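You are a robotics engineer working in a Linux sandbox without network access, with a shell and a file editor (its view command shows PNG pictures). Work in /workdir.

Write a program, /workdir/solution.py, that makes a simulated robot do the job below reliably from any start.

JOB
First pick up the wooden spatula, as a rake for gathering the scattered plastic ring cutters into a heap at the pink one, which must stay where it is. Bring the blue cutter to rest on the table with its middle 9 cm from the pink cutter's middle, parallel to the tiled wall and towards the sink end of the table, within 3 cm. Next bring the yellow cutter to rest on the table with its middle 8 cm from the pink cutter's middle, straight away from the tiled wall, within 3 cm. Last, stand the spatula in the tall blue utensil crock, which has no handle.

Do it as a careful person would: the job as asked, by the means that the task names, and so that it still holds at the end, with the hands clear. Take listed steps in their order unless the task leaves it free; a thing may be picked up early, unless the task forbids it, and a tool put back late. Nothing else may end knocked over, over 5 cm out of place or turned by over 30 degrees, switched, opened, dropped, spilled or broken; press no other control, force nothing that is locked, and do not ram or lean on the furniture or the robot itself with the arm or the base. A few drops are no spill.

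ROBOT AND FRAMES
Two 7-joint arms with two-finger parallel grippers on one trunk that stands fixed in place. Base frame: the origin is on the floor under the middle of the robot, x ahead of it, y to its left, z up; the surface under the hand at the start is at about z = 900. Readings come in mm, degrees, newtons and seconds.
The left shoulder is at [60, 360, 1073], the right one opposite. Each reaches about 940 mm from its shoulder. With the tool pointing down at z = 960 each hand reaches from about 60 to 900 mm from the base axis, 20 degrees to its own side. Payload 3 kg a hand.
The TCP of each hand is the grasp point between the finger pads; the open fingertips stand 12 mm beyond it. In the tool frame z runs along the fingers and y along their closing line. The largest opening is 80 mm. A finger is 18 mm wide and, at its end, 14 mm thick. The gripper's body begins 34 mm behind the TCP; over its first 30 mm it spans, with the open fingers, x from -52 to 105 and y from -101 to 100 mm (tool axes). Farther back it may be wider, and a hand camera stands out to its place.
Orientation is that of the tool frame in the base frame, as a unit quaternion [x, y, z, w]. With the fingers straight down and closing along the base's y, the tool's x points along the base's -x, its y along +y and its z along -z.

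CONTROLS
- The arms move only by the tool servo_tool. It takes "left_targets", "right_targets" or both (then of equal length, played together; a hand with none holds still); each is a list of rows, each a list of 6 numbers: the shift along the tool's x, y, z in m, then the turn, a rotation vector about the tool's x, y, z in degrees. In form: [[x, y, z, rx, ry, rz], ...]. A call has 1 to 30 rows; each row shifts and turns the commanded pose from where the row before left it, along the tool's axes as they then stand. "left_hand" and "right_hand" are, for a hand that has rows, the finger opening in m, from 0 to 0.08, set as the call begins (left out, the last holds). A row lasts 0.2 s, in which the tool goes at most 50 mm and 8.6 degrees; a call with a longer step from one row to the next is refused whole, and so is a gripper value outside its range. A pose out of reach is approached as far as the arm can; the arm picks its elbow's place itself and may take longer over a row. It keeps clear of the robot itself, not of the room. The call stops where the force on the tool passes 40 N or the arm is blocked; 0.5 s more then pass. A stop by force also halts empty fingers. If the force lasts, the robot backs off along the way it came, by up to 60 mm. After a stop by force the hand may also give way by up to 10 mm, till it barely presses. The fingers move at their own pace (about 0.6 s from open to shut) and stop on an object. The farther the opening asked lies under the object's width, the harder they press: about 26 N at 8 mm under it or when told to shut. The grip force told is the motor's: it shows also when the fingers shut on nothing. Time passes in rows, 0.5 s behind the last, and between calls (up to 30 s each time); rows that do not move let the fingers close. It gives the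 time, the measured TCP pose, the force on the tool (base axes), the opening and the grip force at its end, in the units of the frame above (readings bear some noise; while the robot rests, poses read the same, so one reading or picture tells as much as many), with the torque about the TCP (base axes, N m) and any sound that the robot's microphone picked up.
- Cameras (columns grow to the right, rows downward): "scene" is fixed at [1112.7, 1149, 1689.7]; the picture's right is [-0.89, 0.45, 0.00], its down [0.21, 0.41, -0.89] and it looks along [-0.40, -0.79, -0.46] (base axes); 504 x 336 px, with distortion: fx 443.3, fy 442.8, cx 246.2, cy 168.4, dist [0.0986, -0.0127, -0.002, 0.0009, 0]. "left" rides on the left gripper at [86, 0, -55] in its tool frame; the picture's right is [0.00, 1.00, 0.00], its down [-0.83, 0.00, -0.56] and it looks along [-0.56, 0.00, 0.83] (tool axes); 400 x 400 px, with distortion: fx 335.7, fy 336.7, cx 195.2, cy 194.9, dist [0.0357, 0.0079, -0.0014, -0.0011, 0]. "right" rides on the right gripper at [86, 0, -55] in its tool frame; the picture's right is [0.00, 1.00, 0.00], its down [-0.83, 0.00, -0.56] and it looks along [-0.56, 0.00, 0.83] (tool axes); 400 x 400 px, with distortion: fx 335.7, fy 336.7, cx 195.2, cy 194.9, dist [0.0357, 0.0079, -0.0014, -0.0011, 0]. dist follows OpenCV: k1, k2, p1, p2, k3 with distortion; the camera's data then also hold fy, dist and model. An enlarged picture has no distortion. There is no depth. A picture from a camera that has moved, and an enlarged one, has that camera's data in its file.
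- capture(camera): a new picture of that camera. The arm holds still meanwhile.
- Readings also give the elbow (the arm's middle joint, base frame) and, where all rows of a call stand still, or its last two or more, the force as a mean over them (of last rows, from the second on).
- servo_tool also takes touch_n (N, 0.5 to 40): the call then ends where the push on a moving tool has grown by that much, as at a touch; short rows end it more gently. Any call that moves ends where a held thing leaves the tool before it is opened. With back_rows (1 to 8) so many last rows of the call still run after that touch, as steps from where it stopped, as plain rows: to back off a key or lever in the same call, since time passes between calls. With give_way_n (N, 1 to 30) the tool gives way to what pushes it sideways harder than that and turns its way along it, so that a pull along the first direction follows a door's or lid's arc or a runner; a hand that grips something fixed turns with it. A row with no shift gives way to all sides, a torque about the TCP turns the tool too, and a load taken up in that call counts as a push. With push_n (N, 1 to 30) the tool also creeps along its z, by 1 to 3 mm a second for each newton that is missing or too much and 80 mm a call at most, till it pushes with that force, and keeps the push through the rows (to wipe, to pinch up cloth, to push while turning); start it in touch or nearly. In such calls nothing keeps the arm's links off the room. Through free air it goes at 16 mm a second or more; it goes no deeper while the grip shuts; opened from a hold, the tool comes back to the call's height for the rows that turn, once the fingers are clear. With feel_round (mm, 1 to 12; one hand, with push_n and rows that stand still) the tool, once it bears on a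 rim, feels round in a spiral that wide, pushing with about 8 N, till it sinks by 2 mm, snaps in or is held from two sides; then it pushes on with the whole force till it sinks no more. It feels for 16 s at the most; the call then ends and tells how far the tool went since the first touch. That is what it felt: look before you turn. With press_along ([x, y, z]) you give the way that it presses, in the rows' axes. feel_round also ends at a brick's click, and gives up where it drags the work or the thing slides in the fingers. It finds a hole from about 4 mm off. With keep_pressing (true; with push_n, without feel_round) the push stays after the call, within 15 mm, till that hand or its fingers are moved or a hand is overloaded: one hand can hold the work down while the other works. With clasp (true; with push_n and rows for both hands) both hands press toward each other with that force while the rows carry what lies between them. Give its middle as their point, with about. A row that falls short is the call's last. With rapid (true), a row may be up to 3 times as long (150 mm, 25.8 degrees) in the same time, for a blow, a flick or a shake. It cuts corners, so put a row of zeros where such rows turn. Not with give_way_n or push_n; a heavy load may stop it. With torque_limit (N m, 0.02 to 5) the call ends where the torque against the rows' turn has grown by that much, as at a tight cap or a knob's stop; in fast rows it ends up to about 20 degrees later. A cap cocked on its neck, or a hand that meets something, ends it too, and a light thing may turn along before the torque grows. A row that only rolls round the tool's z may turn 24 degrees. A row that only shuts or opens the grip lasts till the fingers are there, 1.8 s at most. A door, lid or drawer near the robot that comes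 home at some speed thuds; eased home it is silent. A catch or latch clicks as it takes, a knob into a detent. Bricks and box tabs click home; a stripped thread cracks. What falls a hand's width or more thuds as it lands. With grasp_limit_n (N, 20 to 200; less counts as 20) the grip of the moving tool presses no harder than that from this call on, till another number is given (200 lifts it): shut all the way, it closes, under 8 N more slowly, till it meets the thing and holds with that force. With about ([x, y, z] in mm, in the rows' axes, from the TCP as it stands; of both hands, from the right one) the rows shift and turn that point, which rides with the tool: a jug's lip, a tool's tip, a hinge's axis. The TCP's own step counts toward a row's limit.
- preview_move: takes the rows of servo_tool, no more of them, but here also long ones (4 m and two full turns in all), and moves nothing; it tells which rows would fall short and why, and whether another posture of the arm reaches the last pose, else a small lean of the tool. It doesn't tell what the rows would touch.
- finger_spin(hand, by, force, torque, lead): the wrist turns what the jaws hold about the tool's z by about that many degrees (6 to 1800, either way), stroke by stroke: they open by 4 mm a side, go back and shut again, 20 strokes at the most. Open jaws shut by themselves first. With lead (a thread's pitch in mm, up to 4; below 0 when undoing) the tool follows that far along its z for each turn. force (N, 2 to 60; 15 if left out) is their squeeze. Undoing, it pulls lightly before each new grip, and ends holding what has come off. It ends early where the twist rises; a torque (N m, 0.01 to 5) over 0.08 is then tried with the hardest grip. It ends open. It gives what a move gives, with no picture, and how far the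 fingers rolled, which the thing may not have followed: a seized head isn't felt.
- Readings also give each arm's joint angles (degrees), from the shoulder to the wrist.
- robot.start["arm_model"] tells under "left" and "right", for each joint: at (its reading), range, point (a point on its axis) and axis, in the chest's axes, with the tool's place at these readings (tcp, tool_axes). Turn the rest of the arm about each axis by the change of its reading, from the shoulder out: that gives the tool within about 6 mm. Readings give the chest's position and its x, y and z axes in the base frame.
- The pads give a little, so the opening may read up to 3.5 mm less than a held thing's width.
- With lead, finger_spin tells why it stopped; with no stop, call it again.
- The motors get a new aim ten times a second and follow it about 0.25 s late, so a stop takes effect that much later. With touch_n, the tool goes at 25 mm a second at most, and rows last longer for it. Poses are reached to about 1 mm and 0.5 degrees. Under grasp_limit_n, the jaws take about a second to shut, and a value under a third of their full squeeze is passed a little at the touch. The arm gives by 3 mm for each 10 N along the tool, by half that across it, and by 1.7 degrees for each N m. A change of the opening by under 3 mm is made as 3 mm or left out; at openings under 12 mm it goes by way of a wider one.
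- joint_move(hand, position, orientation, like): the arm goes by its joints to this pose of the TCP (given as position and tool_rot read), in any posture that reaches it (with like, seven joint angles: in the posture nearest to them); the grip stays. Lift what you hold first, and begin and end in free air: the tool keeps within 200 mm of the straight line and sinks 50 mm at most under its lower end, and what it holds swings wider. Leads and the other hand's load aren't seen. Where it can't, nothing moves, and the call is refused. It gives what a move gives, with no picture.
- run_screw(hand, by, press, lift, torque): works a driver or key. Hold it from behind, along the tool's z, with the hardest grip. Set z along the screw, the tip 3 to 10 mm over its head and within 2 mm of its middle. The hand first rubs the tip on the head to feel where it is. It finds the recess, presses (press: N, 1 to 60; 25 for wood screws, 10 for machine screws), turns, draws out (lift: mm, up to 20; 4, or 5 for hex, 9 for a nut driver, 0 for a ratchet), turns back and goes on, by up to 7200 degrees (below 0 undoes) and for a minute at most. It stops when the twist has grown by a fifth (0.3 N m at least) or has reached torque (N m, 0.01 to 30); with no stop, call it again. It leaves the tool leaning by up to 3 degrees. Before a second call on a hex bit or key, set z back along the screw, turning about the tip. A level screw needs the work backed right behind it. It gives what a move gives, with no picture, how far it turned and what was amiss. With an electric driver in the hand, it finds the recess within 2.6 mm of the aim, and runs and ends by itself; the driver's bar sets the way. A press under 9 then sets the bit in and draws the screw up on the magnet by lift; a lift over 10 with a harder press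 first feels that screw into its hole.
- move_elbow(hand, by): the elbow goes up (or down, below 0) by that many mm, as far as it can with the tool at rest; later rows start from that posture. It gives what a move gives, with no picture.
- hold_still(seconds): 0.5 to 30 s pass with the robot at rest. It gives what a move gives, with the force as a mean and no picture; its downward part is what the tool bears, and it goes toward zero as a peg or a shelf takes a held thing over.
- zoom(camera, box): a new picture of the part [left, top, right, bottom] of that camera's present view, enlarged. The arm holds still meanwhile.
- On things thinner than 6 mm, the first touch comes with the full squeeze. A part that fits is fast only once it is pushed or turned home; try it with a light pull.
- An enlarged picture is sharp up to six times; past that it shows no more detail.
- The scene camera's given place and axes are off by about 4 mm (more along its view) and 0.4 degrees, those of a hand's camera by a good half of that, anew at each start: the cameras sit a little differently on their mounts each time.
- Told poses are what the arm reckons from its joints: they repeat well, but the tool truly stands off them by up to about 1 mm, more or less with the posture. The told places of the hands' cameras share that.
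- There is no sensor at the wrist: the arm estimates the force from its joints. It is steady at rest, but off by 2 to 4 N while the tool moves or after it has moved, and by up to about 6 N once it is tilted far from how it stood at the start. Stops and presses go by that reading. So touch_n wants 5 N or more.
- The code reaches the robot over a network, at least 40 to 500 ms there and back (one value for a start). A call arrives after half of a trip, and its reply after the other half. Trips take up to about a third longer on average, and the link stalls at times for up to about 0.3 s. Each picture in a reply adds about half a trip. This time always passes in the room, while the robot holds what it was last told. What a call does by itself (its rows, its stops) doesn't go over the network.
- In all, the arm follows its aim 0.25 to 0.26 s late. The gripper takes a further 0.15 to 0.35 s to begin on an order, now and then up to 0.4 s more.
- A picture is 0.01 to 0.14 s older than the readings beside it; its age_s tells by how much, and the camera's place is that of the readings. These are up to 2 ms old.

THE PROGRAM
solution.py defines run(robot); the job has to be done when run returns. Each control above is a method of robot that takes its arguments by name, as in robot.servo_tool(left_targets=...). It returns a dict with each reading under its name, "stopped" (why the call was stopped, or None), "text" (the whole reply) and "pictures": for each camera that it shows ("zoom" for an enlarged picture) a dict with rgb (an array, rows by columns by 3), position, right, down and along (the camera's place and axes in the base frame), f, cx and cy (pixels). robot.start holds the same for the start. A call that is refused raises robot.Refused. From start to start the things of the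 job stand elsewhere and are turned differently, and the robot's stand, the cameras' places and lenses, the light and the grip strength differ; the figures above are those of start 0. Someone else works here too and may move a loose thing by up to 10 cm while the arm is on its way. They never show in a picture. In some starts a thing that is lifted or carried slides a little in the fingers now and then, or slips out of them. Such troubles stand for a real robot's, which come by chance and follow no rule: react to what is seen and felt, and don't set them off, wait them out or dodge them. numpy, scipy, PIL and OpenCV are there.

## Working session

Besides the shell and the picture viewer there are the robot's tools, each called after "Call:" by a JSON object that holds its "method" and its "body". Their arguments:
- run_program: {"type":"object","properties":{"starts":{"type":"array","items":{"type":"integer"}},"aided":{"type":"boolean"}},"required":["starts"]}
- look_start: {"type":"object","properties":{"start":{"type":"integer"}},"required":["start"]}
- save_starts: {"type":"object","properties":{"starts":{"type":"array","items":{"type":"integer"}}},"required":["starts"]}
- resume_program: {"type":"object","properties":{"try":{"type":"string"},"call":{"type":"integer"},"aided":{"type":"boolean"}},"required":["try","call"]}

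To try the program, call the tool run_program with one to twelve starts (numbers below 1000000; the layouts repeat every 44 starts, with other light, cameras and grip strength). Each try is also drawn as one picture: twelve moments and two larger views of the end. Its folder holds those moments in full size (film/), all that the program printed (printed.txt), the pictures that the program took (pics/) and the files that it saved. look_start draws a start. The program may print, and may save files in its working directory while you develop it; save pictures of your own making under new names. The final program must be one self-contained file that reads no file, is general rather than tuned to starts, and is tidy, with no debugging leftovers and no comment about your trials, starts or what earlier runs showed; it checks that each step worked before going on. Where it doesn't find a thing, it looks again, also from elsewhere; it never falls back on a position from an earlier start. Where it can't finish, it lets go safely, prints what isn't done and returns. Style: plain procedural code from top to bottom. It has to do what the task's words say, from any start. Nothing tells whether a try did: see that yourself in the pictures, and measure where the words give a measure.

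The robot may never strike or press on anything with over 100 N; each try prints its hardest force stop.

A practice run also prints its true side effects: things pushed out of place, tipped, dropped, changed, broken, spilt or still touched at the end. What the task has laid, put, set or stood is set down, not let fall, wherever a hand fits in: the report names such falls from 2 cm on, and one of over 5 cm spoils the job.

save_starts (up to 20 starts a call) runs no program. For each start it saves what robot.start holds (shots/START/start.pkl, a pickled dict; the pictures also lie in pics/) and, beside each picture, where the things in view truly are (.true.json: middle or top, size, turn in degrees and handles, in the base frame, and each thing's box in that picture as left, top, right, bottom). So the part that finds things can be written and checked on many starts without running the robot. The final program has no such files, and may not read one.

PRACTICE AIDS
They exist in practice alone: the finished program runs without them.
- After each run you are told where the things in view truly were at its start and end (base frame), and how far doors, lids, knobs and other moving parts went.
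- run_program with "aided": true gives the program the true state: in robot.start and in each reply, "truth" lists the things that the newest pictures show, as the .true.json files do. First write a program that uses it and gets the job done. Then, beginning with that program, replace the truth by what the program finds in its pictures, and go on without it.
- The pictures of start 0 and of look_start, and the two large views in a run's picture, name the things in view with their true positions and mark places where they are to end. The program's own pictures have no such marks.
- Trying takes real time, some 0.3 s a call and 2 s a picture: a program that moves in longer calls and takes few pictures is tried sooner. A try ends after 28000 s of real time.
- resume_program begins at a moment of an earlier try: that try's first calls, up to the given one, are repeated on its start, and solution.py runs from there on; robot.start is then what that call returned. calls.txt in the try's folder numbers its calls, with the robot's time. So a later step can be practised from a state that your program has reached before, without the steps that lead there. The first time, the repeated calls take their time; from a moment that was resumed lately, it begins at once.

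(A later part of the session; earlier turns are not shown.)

```bash
cd /workdir && cat src/c_move.py
```

```text
# ---------------------------------------------------------------- arms

def tool_frames(poses):
    heading, pitch = poses[..., 3], poses[..., 4]
    return np.stack([-direction(heading, pitch), direction(heading + 90), direction(heading, pitch - 90)], -1)


def hand_frame(job, hand):
    return Rotation.from_quat(job["reading"][hand + "_tool_rot"]).as_matrix()


def hand_pose(job, hand):
    frame = hand_frame(job, hand)
    heading = azimuth(frame[:, 1]) - 90
    pitch = np.degrees(np.arctan2(frame[:, 2] @ direction(heading), -frame[2, 2]))
    return np.r_[job["reading"][hand + "_position"], heading, pitch]


def held(poses, grips):
    """Tip, axis and cross direction of the spatula in a hand."""
    heading, pitch = poses[..., 3], poses[..., 4]
    reach, slant, roll = grips[..., :1], grips[..., 1], np.radians(grips[..., 2:])
    axis = direction(heading, pitch - 90 - slant)
    across = np.cos(roll) * direction(heading + 90) + np.sin(roll) * direction(heading, pitch - slant)
    return poses[..., :3] + PADS * direction(heading, pitch - 90) + reach * axis, axis, across


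def tip_shift(poses, grip):
    """What to add to a hand's poses to have them name the place of the spatula's tip, if it holds one."""
    shift = np.zeros_like(poses)
    if grip is not None:
        shift[..., :3] = held(poses, grip)[0] - poses[..., :3]
    return shift


def arm_chain(job, hand, joints):
    """Tool position, tool frame, joint points and joint axes for rows of joint angles."""
    arm = job["arms"][hand]
    turn, shift = np.tile(np.eye(3), (len(joints), 1, 1)), np.array(job["reading"]["chest position"])
    points, axes = [], []
    for point, axis, angle in zip(arm["point"], arm["axis"], np.radians(joints - arm["at"]).T):
        points.append(turn @ point + shift)
        axes.append(turn @ axis)
        turn = turn @ Rotation.from_rotvec(np.outer(angle, axis)).as_matrix()
        shift = points[-1] - turn @ point
    return turn @ arm["tcp"] + shift, turn @ arm["tool_axes"].T, np.stack(points, 1), np.stack(axes, 1)


def solve(job, hand, joints, poses, rounds=4, elbow=1.0):
    """The nearest joint angles that bring the hand to poses, and by how much they miss; elbow weighs its sway."""
    frames, ease = tool_frames(poses), np.array([1, 1, elbow, 1, 1, 1, 1])[:, None]
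    for _ in range(rounds):
        position, frame, points, axes = arm_chain(job, hand, joints)
        turn = Rotation.from_matrix(frames @ frame.transpose(0, 2, 1)).as_rotvec()
        error = np.hstack([(poses[:, :3] - position) / 300, turn])
        effect = ease * np.concatenate([np.cross(axes, position[:, None] - points) / 300, axes], 2)
        step = ease * effect @ np.linalg.solve(effect.transpose(0, 2, 1) @ effect + 2e-3 * np.eye(6), error[..., None])
        joints = np.clip(joints + np.clip(np.degrees(step[..., 0]), -25, 25), *job["arms"][hand]["range"].T)
    return joints, 300 * np.linalg.norm(error, axis=1)


def plain_posture(job, hand, poses):
    """Joint angles with the elbow up that bring the hand to poses, and by how much they miss."""
    arm = job["arms"][hand]
    sense, middle = arm["axis"][0, 2], arm["range"][6].mean()
    joints = np.tile([0.0, 0, 0, 95, 0, 90, 0], (len(poses), 1))
    joints[:, 0] = sense * azimuth(poses[:, :3] - WRIST_BACK * tool_frames(poses)[..., 2] - arm["shoulder"])
    joints[:, 6] = middle + wrap(joints[:, 0] - sense * poses[:, 3] - middle)
    return solve(job, hand, joints, poses, 12, 0.2)


def track(job, hand, joints, paths):
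    """The joint angles along paths of poses, and the worst miss."""
    angles, worst = [], 0.0
    for poses in paths.transpose(1, 0, 2):
        joints, miss = solve(job, hand, joints, poses)
        angles.append(joints)
        worst = np.maximum(worst, miss)
    return np.stack(angles, 1), worst


def strain(job, hand, joints):
    """0 for an easy posture; 1 or more near a joint's stop, with the arm stretched or the wrist straight."""
    low, high = job["arms"][hand]["range"].T
    room = np.minimum(joints - low, high - joints).min(-1)
    return np.maximum.reduce([(28 - room) / 22, (55 - joints[..., 3]) / 22, (35 - joints[..., 5]) / 30,
                              np.zeros_like(room)])


def stretch(job, hand, poses):
    """The least distance from the shoulder to the wrist with the hand in these poses."""
    fingers = tool_frames(poses)[..., 2]
    offset = poses[..., :3] - WRIST_BACK * fingers - job["arms"][hand]["shoulder"]
    return np.hypot((offset * fingers).sum(-1), np.linalg.norm(np.cross(offset, fingers), axis=-1) - WRIST_ASIDE)


def tool_balls(places, frames, grip):
    """Centres and radii of the balls round a hand and what it holds; the spatula's two ends come last."""
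    balls = HAND_BALLS
    if grip is not None:
        tip, axis, across = held(np.zeros(5), grip)
        wood = tip - SPATULA_BALLS[:, :1] * axis + SPATULA_BALLS[:, 1:2] * across
        balls = np.vstack([balls, np.c_[wood @ tool_frames(np.zeros(5)), SPATULA_BALLS[:, 2]]])
    return places[..., None, :] + balls[:, :3] @ frames.swapaxes(-1, -2), balls[:, 3]


def posed_balls(poses, grip=None):
    return tool_balls(poses[..., :3], tool_frames(poses), grip)


def body_balls(job, hand, joints, grip):
    """The balls round a whole arm, from the shoulder to what the hand holds."""
    places, frames, points, _ = arm_chain(job, hand, joints.reshape(-1, 7))
    centres, radii = tool_balls(places, frames, grip)
    centres = np.concatenate([ARM_BALLS[:, :3] @ points[:, (1, 3, 4)], centres], 1)
    return centres.reshape(*joints.shape[:-1], -1, 3), np.r_[ARM_BALLS[:, 3], radii]


def resting_balls(job, hand):
    joints = np.array([job["reading"][hand + "_joint angles"]])
    return body_balls(job, hand, joints, job["grip"] if job["holder"] == hand else None)


def clearance(job, centres, radii, skip=None):
    """The least gap between balls and the things on the counter or along the wall, which leave room round a cutter."""
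    height = centres[..., 2]
    to_wall = to_things = np.full(height.shape, 500.0)
    if "crock" not in job["things"]:
        to_things = height - TABLE - SHAPE["crock"][1]
    if job["counter"] is not None:
        to_wall = np.maximum(FREE_DEPTH - counter_depth(job["counter"], centres),
                             np.minimum(height - CLUTTER_TOP, CUPBOARD_BOTTOM - height))
    for name, foot in job["things"].items():
        beside, above = level_distance(centres, foot) - SHAPE[name][0], height - TABLE - SHAPE[name][1]
        if name in RINGS:
            to_wall = np.maximum(to_wall, 55 - beside)
        if name != skip:
            to_things = np.minimum(to_things, np.where((beside > 0) & (above > 0), np.hypot(beside, above),
                                                       np.maximum(beside, above)))
    return (np.minimum(to_wall, to_things) - radii).min(-1)


def shoulder_gap(job, centres, radii):
    """The least gap between balls and the posts that carry the arms."""
    return np.min([segment_distance(centres, arm["shoulder"], arm["shoulder"] * (1, 1, 0)) - SHOULDER_ROOM - radii
                   for arm in job["arms"].values()], (0, -1))


def ball_gap(centres, radii, other_centres, other_radii):
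    """The least gap between each set of balls and all balls of the other arm."""
    others = other_centres.reshape(-1, 3)
    square = (centres ** 2).sum(-1)[..., None] + (others ** 2).sum(-1) - 2 * centres @ others.T
    return (np.sqrt(np.maximum(square, 0)) - radii[:, None] - np.resize(other_radii, len(others))).min((-2, -1))


def fall_risk(job, centres):
    """The chance that a spatula that left the fingers would topple out of reach, or hard onto the pink cutter."""
    tip, ways = centres[..., -1:, :], direction(np.arange(0, 360, 30))
    odds = np.exp(12 * unit(centres[..., -2, :] - centres[..., -1, :]) @ ways.T)
    height = np.clip(tip[..., 2] - TABLE, 0, 200)
    landing = tip + (150 + 0.5 * height[..., None]) * ways
    in_reach = GRASP_RANGE - np.min([level_distance(landing, arm["shoulder"]) for arm in job["arms"].values()], 0)
    lost = np.clip(0.5 - np.minimum(counter_margin(job["counter"], landing), in_reach) / (130 + 0.6 * height), 0, 1)
    near_pink = segment_distance(job["things"]["pink"][:2], tip[..., :2], (tip + LENGTH * ways)[..., :2])
    return (odds * np.maximum(lost, 0.15 * np.clip((80 - near_pink) / 40, 0, 1))).sum(-1) / odds.sum(-1)


def fill_in(routes, count):
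    """Routes with each leg cut into steps, without their first waypoint."""
    return np.concatenate([np.linspace(routes[:, leg], routes[:, leg + 1], count + 1, axis=1)[:, 1:]
                           for leg in range(routes.shape[1] - 1)], 1)


def close_to(poses, pose, distance, turn):
    return (level_distance(poses, pose) < distance) & (np.abs(wrap(poses[..., 3:] - pose[3:])).max(-1) < turn)


def try_routes(job, hand, routes, swung, grip, touching, busy):
    """Think routes through: what they cost on top (endless if they fail), and the joint angles on the way.

    A route runs from where the hand is up to a level, across to above its first stop, then through its stops.
    Where swung is set, the arm goes across by its joints and ends in its plain posture.
    """
    now = np.tile(job["reading"][hand + "_joint angles"], (len(routes), 1))
    paths = fill_in(routes, 4)
    paths -= tip_shift(paths, grip)
    rising, miss = track(job, hand, now, paths[:, 1:4:2])
    kept, plain = solve(job, hand, rising[:, -1], paths[:, 7], 6), plain_posture(job, hand, paths[:, 7])
    over = np.where(swung[:, None], plain[0], kept[0])
    working, later_miss = track(job, hand, over, paths[:, 8:])
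    angles = np.concatenate([rising, np.linspace(rising[:, -1], over, 21, axis=1)[:, 1:], working], 1)
    miss = np.maximum.reduce([miss, np.where(swung, plain[1], kept[1]), later_miss])
    strains = strain(job, hand, working).max(1)

    centres, radii = body_balls(job, hand, np.concatenate([now[:, None], angles], 1), grip)
    gaps = np.hstack([clearance(job, centres[:, :-4], radii), clearance(job, centres[:, -4:], radii, touching)])
    gaps = np.minimum(gaps, shoulder_gap(job, centres[..., 2:, :], radii[2:]) + 10)
    gaps[:, 3:23] = np.minimum(gaps[:, 3:23], (centres[:, 3:23, :, 2] - radii).min(-1) - TABLE - 26)
    seconds = np.abs(over - rising[:, -1]).max(1) / 42
    costs = seconds + 4 * strains
    if busy is not None:
        to_arm = ball_gap(centres, radii, *resting_balls(job, OTHER[hand]))
        costs += np.maximum(np.minimum(to_arm[:, 0], 62) - to_arm.min(1), 0) / 5
        gaps = np.minimum(gaps, to_arm - 10)
        gaps[:, -1] = np.minimum(gaps[:, -1], ball_gap(centres[:, -1], radii, *busy) - 30)
    gaps[:, :9] += max(0.0, 6 - gaps[0, 0]) * np.clip(np.linspace(1.6, 0, 9), 0, 1)
    costs += np.maximum(14 - gaps[:, 5:].min(1), 0) / 2
    if grip is not None:
        costs += 10 * (seconds + 1) * fall_risk(job, centres[:, 3:23:2]).mean(1)
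    TRACE.append(("why", len(routes), (miss < 4).sum(), (gaps.min(1) > 4).sum(), (strains < 1).sum()))
    return np.where((miss < 4) & (gaps.min(1) > 4) & (strains < 1), costs, np.inf), angles


def plan(job, hand, stops, costs, levels, grip=None, touching=None, busy=None):
    """The cheapest move through one row of stops that the arm can make clear of everything, or None.

    Costs are in seconds.  With a grip, the stops name the spatula's tip.  The last leg may touch the thing
    named by touching.  With busy, the move keeps off the other arm and ends clear of the balls in busy.
    """
    start = hand_pose(job, hand)
    start += tip_shift(start, grip)
    poses = stops - tip_shift(stops, grip)
    centres, radii = posed_balls(poses, grip)
    costs = costs + direction(stops[:, -1, 3]) @ job["bias"]
    failures = sum(close_to(stops[:, 0], stop, 50, 20) for stop in job["failed"][hand])
    costs += np.where(failures > 1, np.inf, 15 * failures)
    if grip is not None:
        costs += 40 * fall_risk(job, centres[:, -2:]).mean(1)
    possible = (np.isfinite(costs) & (stretch(job, hand, poses).max(1) < ARM_LENGTH)
                & (clearance(job, centres, radii, touching).min(1) > 4))
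    if busy is not None:
        possible &= ball_gap(centres[:, -1], radii, *busy) > 30

    near = close_to(stops[:, 0], start, 45, 25)
    choices = np.r_[np.flatnonzero(possible & near), np.flatnonzero(possible)]
    swung = np.tile(np.arange(len(choices)) >= (possible & near).sum(), len(levels))
    choices, levels = np.tile(choices, len(levels)), np.repeat(levels, len(choices))
    routes = np.concatenate([np.tile(start, (len(choices), 2, 1)), stops[choices, :1], stops[choices]], 1)
    routes[:, 1:3, 2] = np.maximum(routes[:, 1:3, 2], levels[:, None])
    routes[:, 2:, 3] += (start[3] + wrap(routes[:, 2, 3] - start[3]) - routes[:, 2, 3])[:, None]
    costs = costs[choices] + 1.5 * swung + (routes[:, 1:3, 2] - routes[:, (0, 3), 2]).sum(1) / 150
    least = costs + np.abs(routes[:, 2, 3] - start[3]) / 90

    order, move = np.argsort(least), None
    for count, batch in enumerate(order[begin:begin + 50] for begin in range(0, min(len(order), 700), 50)):
        if move is not None and least[batch[0]] > move["cost"] - count:
            break
        extra, angles = try_routes(job, hand, routes[batch], swung[batch], grip, touching, busy)
        best = np.argmin(costs[batch] + extra)
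        index = batch[best]
        if costs[index] + extra[best] < (np.inf if move is None else move["cost"]):
            move = {"route": routes[index, 1:], "choice": choices[index], "cost": costs[index] + extra[best],
                    "swing": angles[best, 21] if swung[index] else None,
                    "balls": body_balls(job, hand, angles[best, 1::2], grip)}
            TRACE.append(("q", angles[best, -1]))
    return move


def even_steps(places, frames, step):
    """The indices, with fractions, at which a finely sampled way has gone on by one row of the servo."""
    turns = Rotation.from_matrix(frames[:-1].transpose(0, 2, 1) @ frames[1:]).magnitude()
    effort = np.maximum(np.linalg.norm(np.diff(places, axis=0), axis=1) / step, np.degrees(turns) / 7.4)
    spent = np.r_[0, np.cumsum(effort + 1e-6)]
    return np.interp(np.linspace(0, spent[-1], 2 + int(spent[-1]))[1:], spent, np.arange(len(spent)))


def steer(job, hand, places, frames, **options):
    """Send the hand through places and frames that lie one row apart; true if it got to the last."""
    places, frames = np.vstack([job["reading"][hand + "_position"], places]), np.vstack([[hand_frame(job, hand)], frames])
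    shifts = np.einsum("nij,ni->nj", frames[:-1], np.diff(places, axis=0))
    turns = Rotation.from_matrix(frames[:-1].transpose(0, 2, 1) @ frames[1:]).as_rotvec(degrees=True)
    rows = np.hstack([shifts / 1000, turns]).tolist()
    for begin in range(0, len(rows), 30):
        job["reading"] = job["robot"].servo_tool(**{hand + "_targets": rows[begin:begin + 30]}, **options)
        skew = Rotation.from_matrix(hand_frame(job, hand).T @ frames[:begin + 31][-1]).magnitude()
        if (job["reading"]["stopped"] or np.degrees(skew) > 4
                or np.linalg.norm(job["reading"][hand + "_position"] - places[:begin + 31][-1]) > 8):
            return False
    return True


def follow(job, hand, route, grip=None, step=44.0, **options):
    """Take the hand through waypoints (of the spatula's tip, with a grip); true if it got to the last."""
    pose = hand_pose(job, hand)
    route = np.vstack([pose + tip_shift(pose, grip), route])
    route[1:, 3] += route[0, 3] + wrap(route[1, 3] - route[0, 3]) - route[1, 3]
    now = Rotation.from_matrix(hand_frame(job, hand))
    roll = (now.inv() * Rotation.from_matrix(tool_frames(pose))).as_rotvec(degrees=True)
    shares = np.linspace(0, 1, 1 + int((np.linalg.norm(roll) + 7.1) / 8))[1:]
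    frames = [(now * Rotation.from_rotvec(share * roll, degrees=True)).as_matrix() for share in shares]
    places = [pose[:3]] * len(frames)
    for start, end in zip(route, route[1:]):
        if np.abs(end - start).max() > 0.3 or not places and np.array_equal(end, route[-1]):
            poses = np.linspace(start, end, 21)
            poses -= tip_shift(poses, grip)
            poses = start + np.outer(even_steps(poses[:, :3], tool_frames(poses), step) / 20, end - start)
            poses -= tip_shift(poses, grip)
            places, frames = places + list(poses[:, :3]), frames + list(tool_frames(poses))
    return steer(job, hand, places, frames, **options)


def swing(job, hand, joints):
    """Lead the hand the way it goes when all joints turn evenly to these angles; true if it got there."""
    start = np.array(job["reading"][hand + "_joint angles"])
    places, frames, _, _ = arm_chain(job, hand, np.linspace(start, joints, 61))
    offset, shares = job["reading"][hand + "_position"] - places[0], even_steps(places, frames, 42.0) / 60
    places, frames, points, _ = arm_chain(job, hand, start + np.outer(shares, joints - start))
    if not steer(job, hand, places + np.outer(1 - shares, offset), frames):
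        return False
    TRACE.append(("drift", job["reading"][hand + "_joint angles"] - joints))
    if np.linalg.norm(job["reading"][hand + "_elbow"] - points[-1, 3]) > 60:
        job["reading"] = job["robot"].move_elbow(hand=hand, by=400)
    return not job["reading"]["stopped"]


def travel(job, hand, move, stops, grip=None):
    """Make a planned move as far as so many of its stops; true if the hand got there."""
    rise, route = move["route"][:1], move["route"][1:2 + stops]
    pose = hand_pose(job, hand)
    if move["swing"] is None:
        arrived = follow(job, hand, np.vstack([rise, route]), grip)
    else:
        arrived = rise[0, 2] < (pose + tip_shift(pose, grip))[2] + 3 or follow(job, hand, rise, grip)
        arrived = arrived and swing(job, hand, move["swing"])
        if arrived and np.ptp(route, axis=0).max() > 1:
            arrived = follow(job, hand, route, grip)
    if not arrived and (grip is None or holds_something(job, hand)):
        job["failed"][hand].append(move["route"][2])
        follow(job, hand, hand_pose(job, hand)[None])
    return arrived


def set_fingers(job, hand, opening):
    job["reading"] = job["robot"].servo_tool(**{hand + "_targets": [[0.0] * 6] * 3, hand + "_hand": opening / 1000})


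def holds_something(job, hand):
    return 5 < job["reading"][hand + "_gripper_width"] < 25 and job["reading"][hand + "_grip_force"] > 5
```

```bash
cd /workdir && cat src/d_look.py
```

```text
# ---------------------------------------------------------------- looking

def capture(job, camera):
    picture = job["robot"].capture(camera=camera)["pictures"][camera]
    return develop(picture, camera, job["shifts"].get(camera, (0, 0)))


def nearer_hand(job, point):
    return min(OTHER, key=lambda hand: level_distance(job["arms"][hand]["shoulder"], point))


def camera_places(poses):
    return poses[..., :3] + tool_frames(poses) @ CAMERA


def spatula_points(blade):
    """The parts of a held spatula that a camera has to see."""
    tip, axis, _ = blade
    return [tip - 15 * axis, tip - 60 * axis, tip - 150 * axis]


def aim_camera(job, hand, points, busy=None, blade=None, avoid=()):
    """Bring a free hand to where its camera sees the points, unless it does already; true if it moved.

    busy is the planned move of the other arm, blade the spatula as it is to be seen, and avoid lists
    camera places that were tried before.
    """
    points = np.array(points, float)
    shoulder = job["arms"][hand]["shoulder"]
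    places = np.stack(np.meshgrid(np.arange(200, 760, 90.0), np.sign(shoulder[1]) * np.arange(-230, 680, 100),
                                  TABLE + np.arange(280, 600, 100)), -1).reshape(-1, 3)
    lines = unit((points.min(0) + points.max(0)) / 2 - places)
    poses = np.c_[0 * places, azimuth(lines), np.degrees(np.arcsin(lines[:, 2])) + 96 - CAMERA_PITCH]
    poses[:, :3] = places - camera_places(poses)
    poses = np.vstack([hand_pose(job, hand), poses[poses[:, 0] > 230]])

    cameras, heading, pitch = camera_places(poses)[:, None], poses[:, 3:4], poses[:, 4:] + CAMERA_PITCH
    sight = unit(points - cameras)
    ahead = np.maximum((sight * direction(heading, pitch - 90)).sum(-1), 0.01)
    side, low = ((sight * axis).sum(-1) / ahead for axis in (direction(heading + 90), direction(heading, pitch)))
    framed = (np.abs(side) < 0.47) & (low > -0.47) & ((low < 0.2) | (low < 0.42) & (np.abs(side) < 0.2))
    costs = 8.0 * (~framed).sum(1)

    centres, radii = resting_balls(job, OTHER[hand]) if busy is None else busy["balls"]
    screens = centres[-3::2] if len(centres) > 1 else centres
    screen_radii = np.tile(radii + 8, len(screens))
    screens = screens.reshape(-1, 3)
    crock = job["things"].get("crock")
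    if crock is not None and level_distance(points, crock).min() > SHAPE["crock"][0]:
        screens, screen_radii = np.vstack([screens, crock + 50 * UP, crock + 120 * UP]), np.r_[screen_radii, 80, 80]
    elif crock is not None:
        costs += np.maximum(210 - level_distance(cameras[:, 0], crock), 0) / 12
    gaps = segment_distance(screens, cameras[:, :, None], (points - 30 * sight)[:, :, None]) - screen_radii
    costs += 5.0 * (gaps.min(-1) < 0).sum(1)
    costs += np.linalg.norm(points - cameras, axis=-1).mean(1) / 120 + 6 * np.maximum(0.65 + sight[..., 2].mean(1), 0)
    if blade is not None:
        tip, axis, across = blade
        line = unit(tip - cameras[:, 0])
        face = np.cross(axis, across)
        facing = line @ face
        costs += 25 * np.maximum(0.42 - np.abs(line @ across), 0) + 30 * np.maximum(0.45 - np.abs(facing), 0)
        costs += 8 * np.maximum(np.sign(facing) * face[2], 0)
    for place in avoid:
        alike = (unit(points.mean(0) - cameras[:, 0]) @ unit(points.mean(0) - place))
        costs += 12 * np.clip((alike - 0.6) / 0.4, 0, 1)
    costs += np.maximum(np.abs(wrap(poses[:, 3] - azimuth(poses[:, :3] - shoulder))) - 70, 0) / 30
    costs += np.maximum(-np.sign(shoulder[1]) * poses[:, 1], 0) / 80
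    costs[0] -= 1.5

    move = plan(job, hand, poses[:, None], costs, [0, TABLE + 480], busy=(centres, radii))
    if move is None or move["choice"] == 0 and move["swing"] is None:
        return False
    travel(job, hand, move, 1)
    return True


def note_things(job, views, tries=0):
    """Take over the places of the round things in view, and tell which of them are now known well enough.

    A coarse view counts only if it contradicts what is known, and more is put up with after some tries.
    If the pink cutter has moved while the spatula was nowhere near it, it now belongs at its new place.
    """
    seen, things, doubts = set(), job["things"], job["doubts"]
    for name in ROUND:
        foot, doubt = find_round(views, name, job["counter"])
        if foot is None:
            continue
        if doubt < max(doubts[name], SHARP) or level_distance(foot, things[name]) > 2 * doubt:
            things[name], doubts[name] = foot, doubt
        if doubts[name] < SHARP + 4 * tries:
            seen.add(name)
    if "pink" in seen and job["pink_home"] is not None:
        shift = level_distance(things["pink"], job["pink_home"])
        if 30 < shift < 115 and not job["near_pink"]:
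            job["pink_home"] = things["pink"]
        job["near_pink"] &= shift > LEEWAY
    return seen


def disturb(job, start, end, doubt):
    """Note that the spatula may have nudged the cutters near a line."""
    for ring in RINGS:
        if segment_distance(job["things"][ring][:2], start[:2], end[:2]) < SHAPE[ring][0] + 110:
            job["doubts"][ring] += doubt
            job["near_pink"] |= ring == "pink"


def search_spots(job, last_seen, find):
    """Where to look for a thing, and how widely: where it was, where the fixed camera shows it, along the counter."""
    counter = job["counter"]
    if last_seen is not None:
        yield np.r_[last_seen[:2], TABLE], 0
    for spot, spread in ((find([capture(job, "scene")]), 30), (last_seen, 130)):
        if spot is not None:
            yield np.r_[spot[:2], TABLE], spread
    for back in range(150, 1200, 250):
        for depth in (140, 380):
            yield (counter["origin"] + (counter["end"] - back) * counter["sinkward"]
                   + (counter["front"] - depth) * counter["away"]), 170


def around(spot, spread):
    return spot + spread * direction(np.arange(0, 360, 90 if spread else 360))


def free_hand(job, spot):
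    return nearer_hand(job, spot) if job["holder"] is None else OTHER[job["holder"]]


def look_for(job, name):
    """Look for a round thing until it is seen well, and give that view."""
    def find(views):
        return find_round(views, name, job["counter"])[0]

    tried = []
    for spot, spread in search_spots(job, job["things"].get(name), find):
        for _ in range(2):
            hand = free_hand(job, spot)
            aim_camera(job, hand, [*around(spot, spread), spot + SHAPE[name][1] * UP], avoid=tried[-1:])
            view = capture(job, hand)
            if name in note_things(job, [view], len(tried)):
                return view
            tried.append(view["position"])
            spot, spread = find([view]), 0
            if spot is None:
                break
    raise GiveUp(f"the {name}{' cutter' if name in RINGS else ''} is not to be seen")


def stands_in_crock(job):
    """Whether the spatula's handle comes out of the crock; if so, the arms keep clear of it from now on."""
    crock, tried = job["things"]["crock"], []
    hand = nearer_hand(job, crock)
    job["things"]["handle"] = crock
    for _ in range(3):
        aim_camera(job, hand, crock + np.outer((40, 160, 220), UP), avoid=tried)
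        view = capture(job, hand)
        note_things(job, [view])
        if wood_in_crock(view, job["things"]["crock"]):
            return True
        tried.append(view["position"])
    del job["things"]["handle"]
    return False


def look_for_spatula(job):
    """Where the spatula lies, from two sides if it can be seen so."""
    for spot, spread in search_spots(job, job["spatula"], lambda views: find_spatula(views, {})[0]):
        views, place, hand = [], None, nearer_hand(job, spot)
        while len(views) < 3 and (place is not None or spot is not None):
            if place is None:
                points = around(spot, max(spread, 130))
            else:
                tip, axis, _ = lying(place[None])
                points = np.vstack([tip, tip - LENGTH * axis])
            aim_camera(job, hand, points, avoid=[view["position"] for view in views])
            views.append(capture(job, hand))
            note_things(job, views[-1:])
            (place, sure), spot = find_spatula(views, job["things"]), wood_spot(views[-1])
            if sure:
                break
        if place is not None:
            job["spatula"] = place
            return place
    raise GiveUp("the spatula is not to be seen on the counter")


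def survey(job):
    """Find the wall, the counter's edges, the cutters and the crock, and correct the hands' cameras."""
    pictures = job["reading"]["pictures"]
    views = [develop(pictures[hand], hand) for hand in OTHER]
    scene = develop(pictures["scene"], "scene")
    for count, (ahead, aside, heading, pitch) in enumerate(SURVEY):
        for hand, side in (("left", 1), ("right", -1)):
            follow(job, hand, np.array([[ahead, side * aside, TABLE + 500, side * heading, pitch]]))
            views.append(capture(job, hand))
        pink = find_round(views, "pink")[0] if count else None
        if pink is not None:
            job["counter"] = find_counter(views, pink, find_wall(views + [scene]))
        if job["counter"] is not None:
            break
    else:
        raise GiveUp("the pink cutter or the counter's edges are not to be seen")
    note_things(job, [scene])
    seen = note_things(job, views)
    for name in reversed(ROUND):
        if name not in seen:
            views.append(look_for(job, name))
            seen |= note_things(job, views[-1:])

    for hand in OTHER:
        tried = []
        for _ in range(3):
            aim_camera(job, hand, [job["things"]["pink"]], avoid=tried)
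            views.append(capture(job, hand))
            tried.append(views[-1]["position"])
        park(job, hand)
    job["shifts"] = camera_shifts(views, job["counter"])
    for view in views:
        view["lens"][:2, 2] += job["shifts"][view["camera"]]
    job["doubts"] = dict.fromkeys(ROUND, np.inf)
    note_things(job, views)
    job["survey"], job["spatula"] = views, find_spatula(views, job["things"])[0]


def park(job, hand):
    """Take a free hand up and to its own side; true if it got there."""
    side = np.sign(job["arms"][hand]["shoulder"][1])
    stops = np.array([[[ahead, side * aside, TABLE + 450, 0, 0]] for ahead in (380, 480) for aside in (380, 480)], float)
    move = plan(job, hand, stops, np.zeros(len(stops)), [0, TABLE + 400], busy=resting_balls(job, OTHER[hand]))
    return move is not None and travel(job, hand, move, 1)


def watch(job):
    """Measure the grip and the things that are due through the free hand's camera; true if the grip was seen."""
    hand, tried, missing = job["holder"], [], job["due"] | {"grip"}
    for _ in range(5):
        view = capture(job, OTHER[hand])
        missing -= note_things(job, [view], len(tried))
        grip = find_grip(view, hand_pose(job, hand), job["grip"])
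        if grip is not None:
            job["grip"] = grip
            missing.discard("grip")
        if not missing:
            return True
        blade = held(hand_pose(job, hand), job["grip"])
        points = spatula_points(blade) + [job["things"][name] + SHAPE[name][1] / 2 * UP for name in missing - {"grip"}]
        tried.append(view["position"])
        if not aim_camera(job, OTHER[hand], points[0 if "grip" in missing or len(tried) == 1 else 3:], None,
                          blade if "grip" in missing else None, tried):
            job["reading"] = job["robot"].hold_still(seconds=0.5)
        if not holds_something(job, hand):
            return False
    for name in missing - {"grip"}:
        look_for(job, name)
    return "grip" not in missing
```

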